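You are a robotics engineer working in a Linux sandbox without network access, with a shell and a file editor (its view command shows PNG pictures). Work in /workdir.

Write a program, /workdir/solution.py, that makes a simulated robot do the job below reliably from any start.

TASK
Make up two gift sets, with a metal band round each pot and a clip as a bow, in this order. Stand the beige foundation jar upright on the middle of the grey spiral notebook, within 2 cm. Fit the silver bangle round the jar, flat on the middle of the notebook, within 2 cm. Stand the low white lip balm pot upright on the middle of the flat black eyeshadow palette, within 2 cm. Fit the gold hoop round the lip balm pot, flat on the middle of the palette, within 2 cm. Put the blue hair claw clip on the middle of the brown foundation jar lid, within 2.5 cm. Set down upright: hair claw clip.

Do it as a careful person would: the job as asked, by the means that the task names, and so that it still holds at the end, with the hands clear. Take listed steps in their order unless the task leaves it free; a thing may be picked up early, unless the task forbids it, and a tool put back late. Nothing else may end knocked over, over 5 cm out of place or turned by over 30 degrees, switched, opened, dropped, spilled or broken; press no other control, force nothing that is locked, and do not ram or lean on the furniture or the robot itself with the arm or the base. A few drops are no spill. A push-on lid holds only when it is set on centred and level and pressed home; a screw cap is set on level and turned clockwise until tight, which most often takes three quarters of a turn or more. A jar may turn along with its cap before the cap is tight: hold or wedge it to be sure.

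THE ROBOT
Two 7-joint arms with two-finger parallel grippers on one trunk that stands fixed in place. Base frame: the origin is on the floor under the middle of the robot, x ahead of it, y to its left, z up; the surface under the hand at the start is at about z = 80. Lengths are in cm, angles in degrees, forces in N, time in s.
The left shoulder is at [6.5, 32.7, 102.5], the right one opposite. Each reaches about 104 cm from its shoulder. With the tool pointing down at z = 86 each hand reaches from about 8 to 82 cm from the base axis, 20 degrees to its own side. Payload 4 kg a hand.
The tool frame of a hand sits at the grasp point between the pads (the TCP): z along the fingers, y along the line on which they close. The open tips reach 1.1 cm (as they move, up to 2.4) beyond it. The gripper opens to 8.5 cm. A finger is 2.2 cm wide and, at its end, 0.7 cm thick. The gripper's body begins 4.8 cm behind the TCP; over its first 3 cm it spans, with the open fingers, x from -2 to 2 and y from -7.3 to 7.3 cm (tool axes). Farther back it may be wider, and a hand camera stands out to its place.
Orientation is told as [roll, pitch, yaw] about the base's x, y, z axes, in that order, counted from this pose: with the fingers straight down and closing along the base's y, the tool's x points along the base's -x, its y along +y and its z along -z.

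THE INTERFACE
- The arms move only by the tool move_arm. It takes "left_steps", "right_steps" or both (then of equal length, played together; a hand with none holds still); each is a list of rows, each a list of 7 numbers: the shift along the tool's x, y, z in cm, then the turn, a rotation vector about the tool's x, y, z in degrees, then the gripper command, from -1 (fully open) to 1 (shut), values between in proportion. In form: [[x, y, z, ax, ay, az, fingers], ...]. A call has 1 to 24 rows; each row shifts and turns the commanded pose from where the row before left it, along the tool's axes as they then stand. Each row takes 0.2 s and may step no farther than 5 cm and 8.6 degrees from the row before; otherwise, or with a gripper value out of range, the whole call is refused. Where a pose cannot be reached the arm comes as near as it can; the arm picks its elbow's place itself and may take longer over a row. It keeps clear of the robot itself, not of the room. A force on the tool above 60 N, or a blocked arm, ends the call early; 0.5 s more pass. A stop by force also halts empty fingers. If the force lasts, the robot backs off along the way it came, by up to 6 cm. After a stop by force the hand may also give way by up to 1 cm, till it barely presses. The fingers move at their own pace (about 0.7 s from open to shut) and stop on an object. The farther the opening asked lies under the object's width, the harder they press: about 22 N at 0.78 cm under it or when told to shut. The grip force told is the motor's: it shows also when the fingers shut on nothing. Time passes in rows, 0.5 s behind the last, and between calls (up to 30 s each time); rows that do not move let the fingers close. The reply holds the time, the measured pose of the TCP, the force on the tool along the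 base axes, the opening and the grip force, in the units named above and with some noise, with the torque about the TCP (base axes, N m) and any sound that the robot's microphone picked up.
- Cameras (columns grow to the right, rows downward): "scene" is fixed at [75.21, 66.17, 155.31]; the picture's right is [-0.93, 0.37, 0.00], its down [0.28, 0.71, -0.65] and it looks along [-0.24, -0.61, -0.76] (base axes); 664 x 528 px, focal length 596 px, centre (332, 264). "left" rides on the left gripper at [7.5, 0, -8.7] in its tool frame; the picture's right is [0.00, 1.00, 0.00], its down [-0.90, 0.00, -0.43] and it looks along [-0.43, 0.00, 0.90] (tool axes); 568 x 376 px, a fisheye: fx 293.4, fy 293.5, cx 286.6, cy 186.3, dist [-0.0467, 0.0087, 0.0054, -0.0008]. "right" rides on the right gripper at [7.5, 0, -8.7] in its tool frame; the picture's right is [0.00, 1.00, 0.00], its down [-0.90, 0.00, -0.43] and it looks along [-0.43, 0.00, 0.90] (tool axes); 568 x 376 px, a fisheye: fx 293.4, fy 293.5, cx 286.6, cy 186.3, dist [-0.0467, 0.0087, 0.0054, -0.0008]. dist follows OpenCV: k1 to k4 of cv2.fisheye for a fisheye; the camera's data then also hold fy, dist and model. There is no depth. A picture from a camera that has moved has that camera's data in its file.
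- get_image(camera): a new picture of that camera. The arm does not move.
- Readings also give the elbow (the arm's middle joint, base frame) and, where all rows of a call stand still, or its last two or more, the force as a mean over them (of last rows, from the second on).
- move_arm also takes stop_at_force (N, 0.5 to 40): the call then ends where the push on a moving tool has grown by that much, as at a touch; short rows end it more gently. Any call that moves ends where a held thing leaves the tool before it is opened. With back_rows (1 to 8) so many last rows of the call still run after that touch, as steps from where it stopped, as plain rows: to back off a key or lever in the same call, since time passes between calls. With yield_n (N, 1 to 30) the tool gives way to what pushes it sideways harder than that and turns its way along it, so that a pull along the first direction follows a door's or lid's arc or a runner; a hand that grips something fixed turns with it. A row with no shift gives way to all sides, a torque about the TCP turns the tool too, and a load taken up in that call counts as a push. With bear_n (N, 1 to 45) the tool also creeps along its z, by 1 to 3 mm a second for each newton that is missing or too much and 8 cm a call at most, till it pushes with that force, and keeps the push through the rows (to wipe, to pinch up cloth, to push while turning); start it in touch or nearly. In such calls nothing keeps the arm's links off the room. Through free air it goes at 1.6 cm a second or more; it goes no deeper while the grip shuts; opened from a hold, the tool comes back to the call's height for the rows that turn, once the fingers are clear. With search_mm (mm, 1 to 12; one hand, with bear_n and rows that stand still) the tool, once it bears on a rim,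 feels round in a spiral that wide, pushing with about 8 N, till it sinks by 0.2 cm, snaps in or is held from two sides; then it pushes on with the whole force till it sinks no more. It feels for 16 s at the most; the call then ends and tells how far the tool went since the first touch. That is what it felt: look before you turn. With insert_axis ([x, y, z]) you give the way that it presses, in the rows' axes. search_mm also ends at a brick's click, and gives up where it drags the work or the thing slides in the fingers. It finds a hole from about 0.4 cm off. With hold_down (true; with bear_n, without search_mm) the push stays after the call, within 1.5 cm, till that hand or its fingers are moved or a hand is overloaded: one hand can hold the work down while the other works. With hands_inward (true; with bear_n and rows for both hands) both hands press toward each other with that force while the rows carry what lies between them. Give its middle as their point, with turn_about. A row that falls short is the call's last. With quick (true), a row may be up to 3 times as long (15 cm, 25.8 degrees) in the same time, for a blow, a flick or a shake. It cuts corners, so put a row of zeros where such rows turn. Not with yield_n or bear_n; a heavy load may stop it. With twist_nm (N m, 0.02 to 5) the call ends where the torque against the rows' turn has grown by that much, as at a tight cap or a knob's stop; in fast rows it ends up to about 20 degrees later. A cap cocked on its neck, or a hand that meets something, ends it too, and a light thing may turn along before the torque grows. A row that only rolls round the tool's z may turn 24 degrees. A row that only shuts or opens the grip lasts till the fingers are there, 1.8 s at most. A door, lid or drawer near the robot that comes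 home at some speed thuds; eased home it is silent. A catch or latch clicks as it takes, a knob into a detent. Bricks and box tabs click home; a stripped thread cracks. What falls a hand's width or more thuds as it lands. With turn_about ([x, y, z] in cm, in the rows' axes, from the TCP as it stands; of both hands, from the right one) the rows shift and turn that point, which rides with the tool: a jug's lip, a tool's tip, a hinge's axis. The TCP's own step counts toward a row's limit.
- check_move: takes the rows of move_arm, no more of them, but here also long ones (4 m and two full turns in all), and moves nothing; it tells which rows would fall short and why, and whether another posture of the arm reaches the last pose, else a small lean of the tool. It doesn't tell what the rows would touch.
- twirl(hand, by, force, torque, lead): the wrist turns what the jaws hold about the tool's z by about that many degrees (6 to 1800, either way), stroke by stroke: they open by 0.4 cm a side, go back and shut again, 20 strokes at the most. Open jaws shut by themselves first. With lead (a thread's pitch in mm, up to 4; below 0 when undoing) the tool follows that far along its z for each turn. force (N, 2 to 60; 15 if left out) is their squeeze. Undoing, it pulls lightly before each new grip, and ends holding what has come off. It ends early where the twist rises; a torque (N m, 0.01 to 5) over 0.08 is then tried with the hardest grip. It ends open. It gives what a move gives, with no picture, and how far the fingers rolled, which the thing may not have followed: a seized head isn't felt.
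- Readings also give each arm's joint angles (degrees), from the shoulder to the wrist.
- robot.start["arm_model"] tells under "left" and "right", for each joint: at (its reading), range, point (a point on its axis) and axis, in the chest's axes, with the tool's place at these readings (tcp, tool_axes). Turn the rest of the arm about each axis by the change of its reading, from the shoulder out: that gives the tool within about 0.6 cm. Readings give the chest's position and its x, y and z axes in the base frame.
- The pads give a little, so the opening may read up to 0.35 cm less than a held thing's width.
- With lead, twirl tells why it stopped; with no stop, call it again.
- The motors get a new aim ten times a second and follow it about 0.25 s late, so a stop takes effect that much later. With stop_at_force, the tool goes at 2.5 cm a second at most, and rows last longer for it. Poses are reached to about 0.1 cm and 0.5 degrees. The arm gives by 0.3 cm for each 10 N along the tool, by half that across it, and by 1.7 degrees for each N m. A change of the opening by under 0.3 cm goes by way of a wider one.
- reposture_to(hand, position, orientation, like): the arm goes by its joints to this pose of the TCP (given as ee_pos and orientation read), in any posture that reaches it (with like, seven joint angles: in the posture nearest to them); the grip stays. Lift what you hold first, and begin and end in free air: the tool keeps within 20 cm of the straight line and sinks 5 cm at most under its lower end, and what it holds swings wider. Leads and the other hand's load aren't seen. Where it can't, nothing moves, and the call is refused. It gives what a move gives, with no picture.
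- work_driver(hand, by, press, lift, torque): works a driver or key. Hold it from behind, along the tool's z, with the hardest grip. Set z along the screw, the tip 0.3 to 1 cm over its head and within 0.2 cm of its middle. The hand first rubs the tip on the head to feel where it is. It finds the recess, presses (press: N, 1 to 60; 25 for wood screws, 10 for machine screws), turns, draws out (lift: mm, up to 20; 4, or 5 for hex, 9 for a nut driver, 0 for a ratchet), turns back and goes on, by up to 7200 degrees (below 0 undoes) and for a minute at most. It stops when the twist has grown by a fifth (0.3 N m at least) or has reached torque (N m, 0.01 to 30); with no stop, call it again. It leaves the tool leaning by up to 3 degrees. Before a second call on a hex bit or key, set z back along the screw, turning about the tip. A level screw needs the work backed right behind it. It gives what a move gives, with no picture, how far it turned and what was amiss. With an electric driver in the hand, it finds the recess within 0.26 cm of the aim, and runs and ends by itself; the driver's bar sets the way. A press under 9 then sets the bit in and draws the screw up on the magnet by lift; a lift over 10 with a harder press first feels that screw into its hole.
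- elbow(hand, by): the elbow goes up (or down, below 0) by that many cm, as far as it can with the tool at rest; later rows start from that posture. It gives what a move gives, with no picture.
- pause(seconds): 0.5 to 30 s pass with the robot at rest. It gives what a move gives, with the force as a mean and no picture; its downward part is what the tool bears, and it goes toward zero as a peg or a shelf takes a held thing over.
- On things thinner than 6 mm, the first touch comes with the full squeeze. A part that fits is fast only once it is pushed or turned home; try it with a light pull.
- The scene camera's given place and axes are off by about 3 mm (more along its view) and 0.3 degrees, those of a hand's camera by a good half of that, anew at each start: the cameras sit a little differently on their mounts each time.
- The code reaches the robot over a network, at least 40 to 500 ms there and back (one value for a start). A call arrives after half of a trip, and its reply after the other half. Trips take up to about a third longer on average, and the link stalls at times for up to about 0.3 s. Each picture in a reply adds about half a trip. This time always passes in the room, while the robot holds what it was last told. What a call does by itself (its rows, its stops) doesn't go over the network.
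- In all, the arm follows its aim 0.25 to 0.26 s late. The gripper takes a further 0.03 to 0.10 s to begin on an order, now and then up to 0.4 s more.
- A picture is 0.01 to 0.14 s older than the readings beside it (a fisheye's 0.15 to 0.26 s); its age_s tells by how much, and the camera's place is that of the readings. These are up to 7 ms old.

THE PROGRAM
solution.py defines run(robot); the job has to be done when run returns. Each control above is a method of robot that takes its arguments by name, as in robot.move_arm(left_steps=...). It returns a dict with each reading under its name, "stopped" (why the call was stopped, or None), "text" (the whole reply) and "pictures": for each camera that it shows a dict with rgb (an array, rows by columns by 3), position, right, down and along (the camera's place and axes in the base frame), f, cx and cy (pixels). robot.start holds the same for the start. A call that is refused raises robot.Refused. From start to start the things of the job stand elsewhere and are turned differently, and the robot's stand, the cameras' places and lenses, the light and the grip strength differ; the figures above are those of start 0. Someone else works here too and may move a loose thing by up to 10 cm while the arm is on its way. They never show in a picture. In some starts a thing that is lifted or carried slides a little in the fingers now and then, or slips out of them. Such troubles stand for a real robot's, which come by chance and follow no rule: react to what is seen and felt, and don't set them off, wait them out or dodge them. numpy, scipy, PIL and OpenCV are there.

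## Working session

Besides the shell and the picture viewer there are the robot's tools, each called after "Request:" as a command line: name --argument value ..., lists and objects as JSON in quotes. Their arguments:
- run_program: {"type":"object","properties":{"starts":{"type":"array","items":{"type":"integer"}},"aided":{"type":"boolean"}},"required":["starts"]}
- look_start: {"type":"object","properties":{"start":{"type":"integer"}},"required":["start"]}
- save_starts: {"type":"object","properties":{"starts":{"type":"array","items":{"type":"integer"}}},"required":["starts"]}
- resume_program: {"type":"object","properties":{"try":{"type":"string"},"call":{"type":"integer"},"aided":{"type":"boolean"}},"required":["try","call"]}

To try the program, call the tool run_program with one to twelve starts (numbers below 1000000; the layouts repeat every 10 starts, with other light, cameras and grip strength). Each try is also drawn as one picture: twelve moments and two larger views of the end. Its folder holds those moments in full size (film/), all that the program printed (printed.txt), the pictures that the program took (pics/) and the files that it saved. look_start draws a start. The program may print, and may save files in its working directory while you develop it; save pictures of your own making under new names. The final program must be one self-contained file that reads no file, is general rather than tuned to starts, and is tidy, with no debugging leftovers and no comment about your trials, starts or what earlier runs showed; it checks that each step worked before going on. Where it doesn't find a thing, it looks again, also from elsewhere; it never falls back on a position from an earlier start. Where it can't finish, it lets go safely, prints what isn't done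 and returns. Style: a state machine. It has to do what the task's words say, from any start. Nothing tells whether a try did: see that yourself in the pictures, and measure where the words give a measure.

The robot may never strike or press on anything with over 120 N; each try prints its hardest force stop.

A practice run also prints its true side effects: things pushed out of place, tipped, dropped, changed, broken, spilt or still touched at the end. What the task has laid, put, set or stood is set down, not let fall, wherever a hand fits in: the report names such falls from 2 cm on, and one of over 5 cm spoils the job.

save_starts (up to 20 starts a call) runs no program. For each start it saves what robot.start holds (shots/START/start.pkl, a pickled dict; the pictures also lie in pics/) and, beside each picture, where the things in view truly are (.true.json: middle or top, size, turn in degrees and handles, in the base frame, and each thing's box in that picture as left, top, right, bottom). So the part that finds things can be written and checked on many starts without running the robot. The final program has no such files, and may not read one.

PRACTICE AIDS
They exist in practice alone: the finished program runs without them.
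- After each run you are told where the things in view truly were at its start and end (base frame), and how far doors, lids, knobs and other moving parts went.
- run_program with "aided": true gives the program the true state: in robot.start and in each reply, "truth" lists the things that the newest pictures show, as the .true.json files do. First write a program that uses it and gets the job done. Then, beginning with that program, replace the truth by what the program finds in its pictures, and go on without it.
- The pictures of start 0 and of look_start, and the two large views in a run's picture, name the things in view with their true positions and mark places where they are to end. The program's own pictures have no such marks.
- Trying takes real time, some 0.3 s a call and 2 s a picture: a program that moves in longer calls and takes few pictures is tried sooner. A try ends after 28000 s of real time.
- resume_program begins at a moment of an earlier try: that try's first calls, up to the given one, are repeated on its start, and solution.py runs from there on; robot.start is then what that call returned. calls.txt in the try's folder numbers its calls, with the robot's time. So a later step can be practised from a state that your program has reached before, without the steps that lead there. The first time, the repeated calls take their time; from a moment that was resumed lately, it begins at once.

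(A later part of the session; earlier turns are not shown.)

View /workdir/v/a.png

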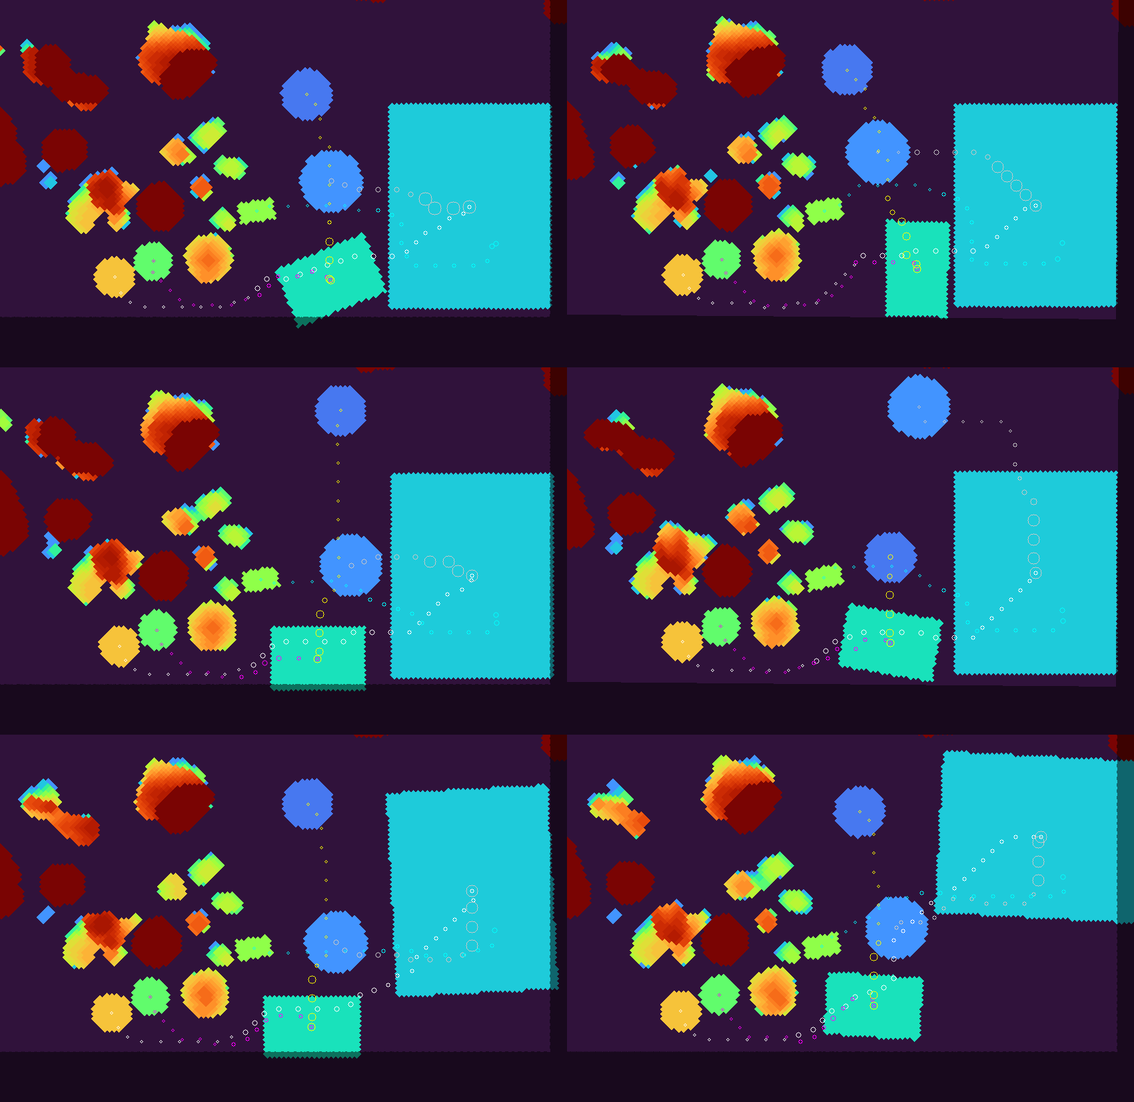

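```bash
cd /workdir/dev; ls -la . src; wc -l src/*.py; cat build.sh
```

```text
.:
total 316
drwxr-xr-x 6 agent agent  4096 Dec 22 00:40 .
drwxr-xr-x 8 agent agent  4096 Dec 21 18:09 ..
-rw-r--r-- 1 agent agent  9164 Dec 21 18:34 aided2.py
-rw-r--r-- 1 agent agent  2546 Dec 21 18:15 base.py
-rwxr-xr-x 1 agent agent   408 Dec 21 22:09 build.sh
-rw-r--r-- 1 agent agent   716 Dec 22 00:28 crop.py
-rw-r--r-- 1 agent agent   554 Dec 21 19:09 data.py
-rw-r--r-- 1 agent agent  1341 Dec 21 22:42 drops.py
-rw-r--r-- 1 agent agent 10764 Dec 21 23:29 e20.py
-rw-r--r-- 1 agent agent  2860 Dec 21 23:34 e21.py
-rw-r--r-- 1 agent agent   233 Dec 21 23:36 e22.py
-rw-r--r-- 1 agent agent 15894 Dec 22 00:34 e23.py
-rw-r--r-- 1 agent agent  1544 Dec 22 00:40 e24.py
-rw-r--r-- 1 agent agent   272 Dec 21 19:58 ed.py
-rw-r--r-- 1 agent agent  3335 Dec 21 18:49 exp1_body.py
-rw-r--r-- 1 agent agent  3131 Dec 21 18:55 exp2_body.py
-rw-r--r-- 1 agent agent  3152 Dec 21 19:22 exp3_body.py
-rw-r--r-- 1 agent agent  1889 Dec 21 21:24 h.py
-rw-r--r-- 1 agent agent  3195 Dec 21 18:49 head.py
-rw-r--r-- 1 agent agent  2338 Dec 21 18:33 lib.py
-rw-r--r-- 1 agent agent   425 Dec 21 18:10 mont.py
-rw-r--r-- 1 agent agent  2332 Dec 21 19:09 p1.py
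-rw-r--r-- 1 agent agent  3568 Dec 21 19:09 p2.py
-rw-r--r-- 1 agent agent  1642 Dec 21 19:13 p3.py
-rw-r--r-- 1 agent agent   324 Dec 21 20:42 pics.py
-rw-r--r-- 1 agent agent   288 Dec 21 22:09 plan1.py
-rw-r--r-- 1 agent agent   272 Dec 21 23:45 plan2.py
-rw-r--r-- 1 agent agent   684 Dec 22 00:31 qs.py
-rw-r--r-- 1 agent agent 69123 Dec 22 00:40 sol.py
drwxr-xr-x 2 agent agent  4096 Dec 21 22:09 src
drwxr-xr-x 2 agent agent  4096 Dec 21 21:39 src_v1
drwxr-xr-x 2 agent agent  4096 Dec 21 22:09 src_v2
drwxr-xr-x 2 agent agent  4096 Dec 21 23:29 src_v3
-rw-r--r-- 1 agent agent  1086 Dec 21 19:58 t1.py
-rw-r--r-- 1 agent agent   807 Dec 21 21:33 t10.py
-rw-r--r-- 1 agent agent  1840 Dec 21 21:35 t11.py
-rw-r--r-- 1 agent agent  2001 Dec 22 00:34 t12.py
-rw-r--r-- 1 agent agent   746 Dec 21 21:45 t13.py
-rw-r--r-- 1 agent agent  1864 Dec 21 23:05 t14.py
-rw-r--r-- 1 agent agent   620 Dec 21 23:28 t15.py
-rw-r--r-- 1 agent agent   997 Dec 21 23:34 t16.py
-rw-r--r-- 1 agent agent   707 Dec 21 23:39 t17.py
-rw-r--r-- 1 agent agent   645 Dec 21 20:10 t2.py
-rw-r--r-- 1 agent agent  1414 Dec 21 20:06 t3.py
-rw-r--r-- 1 agent agent  1865 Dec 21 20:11 t4.py
-rw-r--r-- 1 agent agent  1071 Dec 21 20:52 t5.py
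-rw-r--r-- 1 agent agent   353 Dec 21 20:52 t6.py
-rw-r--r-- 1 agent agent   678 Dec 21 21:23 t7.py
-rw-r--r-- 1 agent agent   399 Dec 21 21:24 t8.py
-rw-r--r-- 1 agent agent   557 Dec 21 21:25 t9.py
-rw-r--r-- 1 agent agent  2324 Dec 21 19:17 t_cal.py
-rw-r--r-- 1 agent agent  1418 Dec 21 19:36 t_clasp.py
-rw-r--r-- 1 agent agent  1321 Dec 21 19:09 t_glob.py
-rw-r--r-- 1 agent agent  2014 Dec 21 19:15 t_loc.py
-rw-r--r-- 1 agent agent   652 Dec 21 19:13 t_map.py
-rwxr-xr-x 1 agent agent   392 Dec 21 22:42 tr.sh

src:
total 92
drwxr-xr-x 2 agent agent  4096 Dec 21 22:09 .
drwxr-xr-x 6 agent agent  4096 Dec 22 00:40 ..
-rw-r--r-- 1 agent agent 10500 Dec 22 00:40 a_base.py
-rw-r--r-- 1 agent agent 13633 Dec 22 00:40 b_see.py
-rw-r--r-- 1 agent agent 21711 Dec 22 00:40 c_world.py
-rw-r--r-- 1 agent agent 23279 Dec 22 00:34 d_job.py
-rw-r--r-- 1 agent agent  1550 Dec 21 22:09 z_drop.py
-rw-r--r-- 1 agent agent  3744 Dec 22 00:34 z_tail.py
  260 src/a_base.py
  269 src/b_see.py
  420 src/c_world.py
  545 src/d_job.py
   35 src/z_drop.py
   60 src/z_tail.py
 1589 total
#!/bin/bash
# build.sh [dev|final|drop PLANFILE]  -> /workdir/solution.py ; always refreshes dev/sol.py (no tail)
cd /workdir/dev
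cat src/a_base.py src/b_see.py src/c_world.py src/d_job.py > sol.py
if [ "$1" = dev ]; then cat sol.py src/z_tail.py > ../solution.py; elif [ "$1" = final ]; then cp sol.py ../solution.py
elif [ "$1" = drop ]; then cat sol.py src/z_tail.py src/z_drop.py $2 > ../solution.py; fi
```

```bash
cd /workdir/dev; cat src/a_base.py
```

```text
"""Makes up two gift sets: each a pot on a flat base with a metal band round it, and a clip.

The left arm does the work. Its hand camera finds the table, maps what stands on it and finds
the things of the job. A state machine then takes each step through finding, gripping, carrying,
putting and checking. Lengths are in cm, angles in degrees, places in the robot's base frame.
"""
import copy
import itertools
from collections import Counter, namedtuple
from enum import Enum, auto

import cv2
import numpy as np
from scipy import ndimage, sparse
from scipy.spatial.transform import Rotation

UP = np.array([0.0, 0.0, 1.0])
TABLE = 80.0


# ---------------------------------------------------------------------------- geometry

def ramp(x, low, high):
    """0 at low, 1 at high, straight in between and flat beyond."""
    return np.clip((x - low) / (high - low), 0, 1)


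def sin(angle):
    return np.sin(np.radians(angle))


def cos(angle):
    return np.cos(np.radians(angle))


def toward(heading):
    return np.array([cos(heading), sin(heading), 0.0])


def bearing(vector):
    return np.degrees(np.arctan2(vector[..., 1], vector[..., 0]))


def apart(a, b):
    """The distance between points as seen from above."""
    return np.linalg.norm((a - b)[..., :2], axis=-1)


def at_height(point, z):
    return np.array([point[0], point[1], z])


def tipped_axes(up):
    """The room's axes, as rows, after the shortest turn that takes its z to up."""
    x, y, z = np.moveaxis(up, -1, 0)
    rows = [[1 - x * x / (1 + z), -x * y / (1 + z), -x],
            [-x * y / (1 + z), 1 - y * y / (1 + z), -y], [x, y, z]]
    return np.moveaxis(np.array(rows), (0, 1), (-2, -1))


def lattice(centre, half, step, axes=np.eye(3)):
    """A grid of points round centre, in the plane of the first two rows of axes."""
    a, b = (np.arange(-round(h / step), round(h / step) + 1) * step
            for h in np.broadcast_to(half, 2))
    return (centre + a[:, None, None] * axes[0] + b[None, :, None] * axes[1]).astype(np.float32)


def box_points(box, step):
    """Points on the faces of a box (x0, x1, y0, y1, z0, z1)."""
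    low, high = np.array(box[::2]), np.array(box[1::2])
    lines = [np.linspace(a, b, int(np.ceil((b - a) / step)) + 1) for a, b in zip(low, high)]
    points = np.stack(np.meshgrid(*lines, indexing='ij'), -1).reshape(-1, 3)
    return points[((points == low) | (points == high)).any(1)]


# ---------------------------------------------------------------------------- the things
# A colour is told from a pixel's lightness and its red and blue excess over green.

def maroon(light, red, blue):
    return (ramp(red, 0.08, 0.25) * ramp(light, 0.65, 0.45) * ramp(blue, -0.25, -0.1)
            * ramp(blue - 0.4 * red, 0.08, 0.0))


def white(light, red, blue):
    return ramp(light, 0.4, 0.7) * ramp(np.hypot(red, blue), 0.14, 0.07)


def pale_blue(light, red, blue):
    return (ramp(blue, 0.06, 0.13) * ramp(red - 0.1 * blue, 0.03, -0.01)
            * ramp(red, -0.14, -0.09) * ramp(light, 0.2, 0.3))


def slate(light, red, blue):
    return (ramp(blue - red, 0.01, 0.045) * ramp(blue - red, 0.25, 0.17) * ramp(red, 0.04, 0.01)
            * ramp(light, 0.25, 0.35) * ramp(light, 0.92, 0.82))


def black(light, red, blue):
    return ramp(light, 0.5, 0.28) * ramp(np.hypot(red, blue), 0.25, 0.12)


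def gold(light, red, blue):
    return ramp(red - blue, 0.06, 0.25) * ramp(blue, -0.02, -0.08)


def silver(light, red, blue):
    return ramp(np.hypot(red, blue), 0.14, 0.07) * ramp(light, 0.97, 0.85)


# face: the height of the outline that is seen; blind: the share of an outline's score that does
# not hang on colour (for glare); sure: the least score of a sighting; rim: what sticks out round
# the outline.
Looks = namedtuple('Looks', 'colour face blind sure rim', defaults=[0.0])
# opening: of the fingers before the grip; depth: of the grip behind the fingertips;
# gap: between the fingertips and what the thing stands on; tilts: of the hand, best first.
Grip = namedtuple('Grip', 'opening depth gap tilts')


class Thing(namedtuple('Thing', 'name form length width height looks grip', defaults=[None])):
    """A thing of the job. Its place is the middle of its foot; its length lies along its yaw."""

    @property
    def round(self):
        return self.form in ('pot', 'band')

    @property
    def radius(self):
        return self.width / 2 if self.round else np.hypot(self.length, self.width) / 2

    def outside(self, offsets, yaw):
        """How far points, given from the middle, lie outside the outline."""
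        x, y = offsets[..., 0], offsets[..., 1]
        if self.round:
            return np.hypot(x, y) - self.radius
        return np.maximum(abs(x * cos(yaw) + y * sin(yaw)) - self.length / 2,
                          abs(y * cos(yaw) - x * sin(yaw)) - self.width / 2)

    def hull(self, yaw):
        """Points round the foot and the top, given from the middle of the foot."""
        rays = np.array([toward(angle) for angle in range(0, 360, 10)])
        if self.round:
            foot = rays * self.radius
        else:
            scale = np.maximum(abs(rays @ toward(yaw)) / self.length,
                               abs(rays @ toward(yaw + 90)) / self.width)
            foot = rays / (2 * scale[:, None])
        return np.vstack([foot, foot + self.height * UP])


NOTEBOOK = Thing('spiral notebook', 'mat', 22.2, 17.1, 1.1, Looks(slate, 1.1, 0.2, 0.3, 1.1))
PALETTE = Thing('eyeshadow palette', 'mat', 11.0, 7.0, 1.5, Looks(black, 1.4, 0.2, 0.22, 0.2))
JAR = Thing('foundation jar', 'pot', 4.7, 4.7, 6.0, Looks(maroon, 5.9, 0.5, 0.3),
            Grip(6.0, 1.5, 3.0, (32, 38, 26, 20, 44)))
POT = Thing('lip balm pot', 'pot', 4.5, 4.5, 2.6, Looks(white, 2.5, 0.0, 0.28),
            Grip(5.6, 1.1, 0.35, (38, 32, 26, 20, 44)))
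BANGLE = Thing('bangle', 'band', 7.4, 7.4, 0.5, Looks(silver, 0.25, 0.75, 0.28),
               Grip(8.5, 0.0, 0.0, (0, 5, 10, 15, 20, 25, 30, 35, 40)))
HOOP = Thing('hoop', 'band', 6.0, 6.0, 0.3, Looks(gold, 0.15, 0.4, 0.25),
             Grip(7.2, 0.0, 0.0, (0, 5, 10, 15, 20, 25, 30, 35, 40)))
CLIP = Thing('hair claw clip', 'clip', 4.1, 2.4, 3.2, Looks(pale_blue, 2.0, 0.0, 0.38),
             Grip(4.2, 1.2, 0.3, (15, 22, 8, 30, 38)))
THINGS = (NOTEBOOK, PALETTE, BANGLE, HOOP, JAR, CLIP, POT)

# host: what the thing goes on or round; seat: what it rests on; within: of the seat's middle.
Step = namedtuple('Step', 'thing host seat within words')
STEPS = (Step(JAR, NOTEBOOK, NOTEBOOK, 1.4, 'stand the foundation jar on the notebook'),
         Step(BANGLE, JAR, NOTEBOOK, 1.7, 'fit the bangle round the jar'),
         Step(POT, PALETTE, PALETTE, 1.4, 'stand the lip balm pot on the palette'),
         Step(HOOP, POT, PALETTE, 1.7, 'fit the hoop round the lip balm pot'),
         Step(CLIP, JAR, JAR, 1.5, 'put the hair claw clip on the lid of the jar'))


class Place(namedtuple('Place', 'foot yaw score up', defaults=[0.0, 0.0, UP])):
    """Where a thing is, how well it was seen there, and which way its top faces."""

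    @property
    def leans(self):
        return self.up[2] < cos(7)

    @property
    def downhill(self):
        return toward(bearing(self.up))

    def pitch(self, heading):
        """By how much the thing's side toward a heading is raised."""
        return np.degrees(np.arctan2(-self.up @ toward(heading), self.up[2]))

    def hull(self, thing):
        return self.foot + thing.hull(self.yaw) @ tipped_axes(self.up)


# ---------------------------------------------------------------------------- the hand

SHOULDER = np.array([6.5, 32.7, 102.5])
UPPER_ARM, FOREARM, WRIST_TO_TCP = 42.1, 31.4, 31.0
FARTHEST = 92
WIDEST = 8.5
CAMERA = np.array([7.5, 0.0, -8.7])
PALM = (-1.9, 1.9, -2.6, 2.6, -9.0, -4.8)
BULK = ((-3.8, 3.8, -3.8, 3.8, -14.0, -8.5), (-4.5, 4.5, -4.5, 4.5, -36.0, -14.0),
        (-5.4, -3.2, -1.5, 1.5, -12.2, -8.5), (3.7, 9.8, -1.3, 1.3, -11.8, -8.4),
        (3.7, 8.0, -4.5, 4.5, -16.5, -13.7))


def tip_depth(opening):
    """How far the fingertips reach beyond the TCP; they swing forward as they shut."""
    return np.sqrt(5.75 ** 2 - (opening / 2 - 0.55) ** 2) - 3.32


def finger_boxes(opening):
    y, z = opening / 2, tip_depth(opening)
    one = [(-1.1, 1.1, y, y + 0.85, z - 1.9, z),
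           (-1.1, 1.1, y, y + 1.3, z - 3.8, z - 1.9),
           (-1.9, 1.9, y + 0.4, y + 3.1, z - 5.6, z - 3.8),
           (-1.9, 1.9, 0.5 * y + 1.0, max(y + 3.1, 6.3), -9.0, z - 5.6)]
    return one + [(x0, x1, -y1, -y0, z0, z1) for x0, x1, y0, y1, z0, z1 in one] + [PALM]


def hand_points(opening):
    """Points all over the hand, its camera and the wrist, in the tool frame."""
    return np.vstack([box_points(box, 0.6) for box in finger_boxes(opening)]
                     + [box_points(box, 1.1) for box in BULK])


class Stance(namedtuple('Stance', 'position heading tilt')):
    """A pose of the hand: the fingers point down, tilted toward the heading, camera in front."""

    @property
    def axes(self):
        ahead = toward(self.heading)
        x = cos(self.tilt) * ahead + sin(self.tilt) * UP
        z = sin(self.tilt) * ahead - cos(self.tilt) * UP
        return np.column_stack([x, np.cross(z, x), z])

    @classmethod
    def bringing(cls, offset, point, heading, tilt):
        """The stance that brings a point of the tool frame to a point of the room."""
        return cls(point - cls(None, heading, tilt).axes @ offset, heading, tilt)

    def moved(self, by):
        return self._replace(position=self.position + by)

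    def backed(self, back, up):
        return self.moved(up * UP - back * toward(self.heading))

    def placed(self, points):
        return self.position + points @ self.axes.T

    def strain(self):
        """A cost for being near the end of the reach or of the wrist's range."""
        along = self.axes[:, 2]
        line = self.position - WRIST_TO_TCP * along - SHOULDER
        span = np.linalg.norm(line, axis=-1)
        corner = (FOREARM ** 2 + span ** 2 - UPPER_ARM ** 2) / (2 * FOREARM * span)
        slope = np.degrees(np.arcsin(line[..., 2] / span) - np.arccos(np.clip(corner, -1, 1)))
        turn = self.heading - bearing(line)
        bend = np.degrees(np.arccos(cos(slope) * cos(turn) * sin(self.tilt)
                                    - sin(slope) * cos(self.tilt)))
        return (ramp(span, 68, 71.5) + 20 * np.maximum(span - 71.5, 0) + 20 * ramp(span, 31, 26)
                + ramp(bend, 25, 5) + 20 * ramp(bend, 100, 115) + 20 * ramp(abs(turn), 120, 160))
```

```bash
cd /workdir/dev; cat src/b_see.py
```

```text
# ---------------------------------------------------------------------------- seeing

def blur(image, sigma):
    return cv2.GaussianBlur(image, (0, 0), sigma)


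def shades(rgb):
    light = rgb.mean(-1)
    red, blue = ((rgb[..., k] - rgb[..., 1]) / (light + 0.03) for k in (0, 2))
    return light, red, blue


def colour_cast(pixels, level):
    """The camera's tint, from the bright and nearly grey pixels of a picture of the table."""
    light = pixels.mean(1)
    plain = (pixels.max(1) < 0.98) & (light > 0.8 * level) & (np.ptp(pixels, 1) < 0.15 * light)
    return np.median(pixels[plain] / light[plain, None], 0) if plain.sum() > 1000 else np.ones(3)


class View:
    """A white-balanced picture of the hand camera; `clear` marks what nothing known hides."""

    def __init__(self, picture, stance, opening, cast):
        self.stance, self.opening = stance, opening
        self.origin = np.array(picture['position'], np.float32)
        self.axes = np.array([picture[key] for key in ('right', 'down', 'along')], np.float32)
        self.focal = np.array([picture['f'], picture['fy']], np.float32)
        self.centre = np.array([picture['cx'], picture['cy']], np.float32)
        self.distortion = [float(k) for k in picture['dist']]
        rgb = np.asarray(picture['rgb'], np.float32) / 255
        rows, columns = np.indices(rgb.shape[:2])
        self.clear = np.hypot(columns - self.centre[0], rows - self.centre[1]) < self.focal[0]
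        fingers = [stance.placed(box_points(box, 1.0)) for box in finger_boxes(opening)]
        self.clear = self.without(fingers).clear
        pixels = rgb[self.clear]
        level = np.percentile(pixels.mean(1), 90)
        self.cast = colour_cast(pixels, level) if cast is None else cast
        balanced = np.minimum(rgb / (self.cast * level), 1).astype(np.float32)
        self.rgb = np.where(rgb > 0.98, balanced.max(-1, keepdims=True), balanced)

    def pixel(self, points):
        rays = (np.asarray(points, np.float32) - self.origin) @ self.axes.T
        off_axis = np.hypot(rays[..., 0], rays[..., 1]) + 1e-6
        angle = np.minimum(np.arctan2(off_axis, rays[..., 2]), 1.5)
        square, (k1, k2, k3, k4) = angle * angle, self.distortion
        bent = angle * (1 + square * (k1 + square * (k2 + square * (k3 + square * k4))))
        return self.centre + self.focal * rays[..., :2] * (bent / off_axis)[..., None]

    def sample(self, image, points):
        pixels = self.pixel(points)
        return cv2.remap(image.astype(np.float32), pixels[..., 0], pixels[..., 1], cv2.INTER_LINEAR)

    def without(self, shapes):
        """This view with convex shapes, each given by points, masked out."""
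        hidden = np.zeros(self.clear.shape, np.uint8)
        for shape in shapes:
            outline = cv2.convexHull(np.round(self.pixel(shape)).astype(np.int32))
            cv2.fillConvexPoly(hidden, outline, 1)
        view = copy.copy(self)
        view.clear = self.clear & (cv2.dilate(hidden, np.ones((7, 7), np.uint8)) == 0)
        return view

    def correct(self, offset):
        """Shifts the camera on its mount by an offset in the tool frame."""
        self.origin = (self.origin + self.stance.axes @ offset).astype(np.float32)

    def bare_table(self, strict=False):
        """The pixels of large, even, white patches; if strict, of the largest alone."""
        light, red, blue = shades(blur(self.rgb, 0.8))
        dimmest, steepest = (0.68, 0.012) if strict else (0.62, 0.03)
        mask = (self.clear & (light > dimmest) & (np.hypot(red, blue) < 0.06)
                & (np.hypot(*np.gradient(light)) < steepest))
        labels, _ = ndimage.label(ndimage.binary_opening(mask, np.ones((3, 3))))
        areas = np.bincount(labels.ravel())
        areas[0] = 0
        return (areas >= max(300, areas.max() if strict else 0))[labels]


def camera_offset(views):
    """How the camera sits off its given place, from where it shows the fingers' edges."""
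    across_sight = np.array([[0.79, 0, 0.61], [0, 1, 0]])
    offsets = lattice(np.zeros(3), 0.5, 0.02, across_sight).reshape(-1, 1, 3)
    contrast = 0
    for view in views:
        y, z = view.opening / 2, tip_depth(view.opening)
        edges = []
        for side in (1, -1):
            edges += [(x, side * y, z, 0, -side, 0) for x in np.linspace(-0.9, 0.6, 6)]
            edges += [(-1.1, side * y, z - d, 0, -side, 0) for d in np.linspace(0.4, 2.5, 4)]
            edges += [(1.1, side * (y + d), z - 0.2, 1, 0, 0) for d in np.linspace(0.2, 0.6, 6)]
        points, outward = np.hsplit(np.array(edges), 2)
        beside, finger = (view.sample(view.rgb.mean(-1), view.stance.placed(points + d - offsets))
                          for d in (0.05 * outward, -0.05 * outward))
        contrast = contrast + np.maximum(beside - finger, 0).mean(1)
    weights = np.maximum(contrast - 0.93 * contrast.max(), 0)
    return weights @ offsets[:, 0] / weights.sum()


def edge_directions(image, sigma, spread):
    """Cosine and sine of twice the direction across the edges, fading where there are none."""
    gx, gy = np.gradient(blur(image, sigma), axis=(0, 1))
    straight, slanted, energy = (blur(product.sum(-1), spread) for product in
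                                 (gx * gx - gy * gy, 2 * gx * gy, gx * gx + gy * gy))
    size = 2 * round(2.5 * max(sigma, spread)) + 1
    energy = cv2.dilate(energy, np.ones((size, size))) + 3 * (0.008 / sigma) ** 2
    return straight / energy, slanted / energy


def evidence(views, points, step, colour):
    """What views show on a lattice: two fields of edge direction, the colour, and what is seen."""
    total = np.zeros(points.shape[:2] + (4,), np.float32)
    for view in views:
        distance = np.linalg.norm(points - view.origin, axis=-1)
        clear = (view.sample(view.clear, points) > 0.99).astype(np.float32)
        weight = cv2.erode(clear, np.ones((3, 3))) * (30 / distance) ** 2
        if not weight.any():
            continue
        grain = float(np.median(distance[weight > 0]) / view.focal[0])
        image = view.sample(blur(view.rgb, max(0.5, 0.4 * step / grain)), points)
        directions = edge_directions(image, max(grain / step, 0.7), 0.7)
        fields = (*directions, colour(*shades(image)), clear)
        total += np.dstack(fields) * weight[..., None]
    return [total[..., k] / (total[..., 3] + 1e-6) for k in range(4)]


def match(thing, fields, step, yaw):
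    """For each point of a lattice, how well the evidence fits the thing with its middle there."""
    straight, slanted, colour, seen = fields
    distance = thing.outside(lattice(np.zeros(3), thing.radius + 1.3, step), yaw)
    nx, ny = np.gradient(distance / step)

    def line(at):
        return np.exp(-0.5 * ((distance - at) / (0.6 * step)) ** 2)

    def total(field, kernel):
        return cv2.filter2D(field, -1, kernel.astype(np.float32), borderType=cv2.BORDER_CONSTANT)

    def count(kernel):
        return np.maximum(total(seen, kernel), 0.4 * kernel.sum())

    if thing.form == 'band':
        wire = thing.height
        rim = line(0.04) + line(-wire - 0.04)
        inner, outer = line(-wire / 2), line(0.5) + line(-wire - 0.5)
    else:
        rim, inner, outer = line(0), distance < 0, (distance > 0.2) & (distance < 1.2)
    inside, outside = (total(colour, kernel) / count(kernel) for kernel in (inner, outer))
    if thing.form == 'clip':
        return inside - outside
    edge = total(straight, rim * (nx * nx - ny * ny)) + total(slanted, rim * 2 * nx * ny)
    edge, blind = edge / count(rim), thing.looks.blind
    if thing.form == 'band':
        return edge * (blind + (1 - blind) * ramp(inside - outside, 0, 0.5))
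    return edge * (blind + (1 - blind) * inside) + 0.2 * (inside - outside)


def best_match(thing, views, centre, half, step, yaws, allowed=None, axes=np.eye(3)):
    """The place, within half of centre in the plane of axes, at which the thing fits best."""
    border = int((thing.radius + 1.3) / step)
    feet = lattice(centre, half + border * step, step, axes)
    valid = np.pad(np.ones(np.array(feet.shape[:2]) - 2 * border, bool), border)
    if allowed:
        valid &= allowed(feet)
    best = Place(centre, yaws[0], -1.0)
    if not valid.any():
        return best
    crop = tuple(slice(span.start - border, span.stop + border)
                 for span in ndimage.find_objects(valid.astype(int))[0])
    feet, valid = feet[crop], valid[crop]
    face = (thing.looks.face * axes[2]).astype(np.float32)
    fields = evidence(views, feet + face, step, thing.looks.colour)
    for yaw in yaws:
        scores = np.where(valid, match(thing, fields, step, yaw), -1)
        peak = np.unravel_index(scores.argmax(), scores.shape)
        if scores[peak] > best.score:
            best = Place(feet[peak].astype(float), yaw, float(scores[peak]))
    return best


def locate(thing, views, centre, half, allowed=None, yaw=None, up=UP):
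    """Finds a thing that stands at the height of centre: first coarsely, then finely."""
    coarse, fine, turn = {'mat': (0.5, 0.15, 5), 'clip': (0.3, 0.06, 15)}.get(thing.form,
                                                                             (0.15, 0.05, 0))
    if thing.round:
        yaws, nudges = [yaw or 0], np.zeros(1)
    else:
        yaws = np.arange(0, 180, turn) if yaw is None else yaw + turn * np.arange(-2, 3)
        nudges = turn * np.linspace(-0.8, 0.8, 9)
    axes = tipped_axes(up)
    place = best_match(thing, views, centre, half, coarse, yaws, allowed, axes)
    if place.score > 0:
        place = best_match(thing, views, place.foot, 2 * coarse, fine, place.yaw + nudges, None, axes)
    return place._replace(up=up)


def wires(band, poses, z, count):
    """Points along bands whose lowest points are at height z.

    poses: rows of x and y of the middle and x and y of the direction that the top faces.
    """
    lean = np.minimum(np.hypot(poses[:, 2], poses[:, 3]), 0.99)
    radius = band.radius - band.height / 2
    middles = np.column_stack([poses[:, :2], z + band.height / 2 + radius * lean])
    axes = tipped_axes(np.column_stack([poses[:, 2:], np.sqrt(1 - lean ** 2)]))
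    circle = radius * np.array([toward(angle) for angle in np.arange(count) * 360 / count])
    return (middles[:, None] + circle @ axes).astype(np.float32)


def normals(points):
    """The directions that the tops of bands face, from points along their wires."""
    quarter = points.shape[-2] // 4
    a, b, c, d = np.moveaxis(points[..., ::quarter, :], -2, 0)
    up = np.cross(a - c, b - d)
    return up / np.linalg.norm(up, axis=-1, keepdims=True)


def fit_band(band, views, solids, poses, z):
    """Refines guesses at the pose of a band that may lean; gives the place that fits best."""
    sights = []
    for view in views:
        spread = 0.27 * view.focal[0] / np.linalg.norm(view.origin - [*poses[0, :2], z])
        cover = np.max([~view.without([hull]).clear * hull[:, 2].max() for hull in solids]
                       + [~view.clear * 2 * TABLE], 0)
        colour = cv2.dilate(band.looks.colour(*shades(view.rgb)), np.ones((3, 3)))
        tint = band.looks.blind + (1 - band.looks.blind) * ramp(colour, 0, 0.6)
        straight, slanted = edge_directions(view.rgb, 1.0, spread)
        sights.append(np.dstack([straight * tint, slanted * tint, view.clear, cover]))

    def score(points):
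        agreement = seen = 0
        for view, sight in zip(views, sights):
            straight, slanted, clear, cover = np.moveaxis(view.sample(sight, points), -1, 0)
            pixels, rays = view.pixel(points), view.origin - points.mean(1)
            twice = 2 * bearing(np.roll(pixels, 1, 1) - np.roll(pixels, -1, 1))
            # Seen edge-on, a band would fit any straight line.
            facing = abs((normals(points) * rays).sum(1)) / np.linalg.norm(rays, axis=1)
            clear = clear * (points[..., 2] > cover) * ramp(facing, 0.1, 0.4)[:, None]
            agreement += ((straight * cos(twice) - slanted * sin(twice)) * clear).mean(1)
            seen += clear.mean(1)
        return agreement / np.maximum(seen, 0.5 * len(views))

    chance = np.random.default_rng(0)
    for spread in (0.3, 0.2, 0.12, 0.07, 0.04, 0.0):
        parts = np.array_split(poses, len(poses) // 20000 + 1)
        scores = np.concatenate([score(wires(band, part, z, 32)) for part in parts])
        best = poses[np.argsort(-scores)[:100]]
        jitter = chance.normal(0, spread, (3000, 4)) * (1, 1, 0.3, 0.3)
        poses = np.vstack([best, np.resize(best, jitter.shape) + jitter])
    points = wires(band, best[:1], z, 4)[0].astype(float)
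    up = normals(points)
    place = Place(points.mean(0) - band.looks.face * up, 0.0, scores.max(), up)
    return place if place.leans else Place(at_height(place.foot, z), 0.0, place.score)


def clasp_direction(band, views, foot):
    """The direction from a band's middle to the one spot where its wire looks different."""
    rays = np.array([toward(angle) for angle in range(0, 360, 2)])
    radii = band.radius - band.height / 2 + np.linspace(-1, 1, 15) * (band.height / 2 + 0.15)
    points = foot + band.looks.face * UP + rays[:, None] * radii[:, None]
    oddness = 0
    for view in views:
        strip = view.sample(view.rgb, points)
        before, after = (strip - np.roll(strip, shift, 0) for shift in (6, -6))
        odd = np.maximum(np.minimum(before, after), 0) - np.minimum(np.maximum(before, after), 0)
        clear = ndimage.minimum_filter1d(view.sample(view.clear, points).min(1), 13, mode='wrap')
        oddness = oddness + ndimage.uniform_filter1d(odd.mean((1, 2)), 3, mode='wrap') * clear
    return 2.0 * np.argmax(oddness)
```

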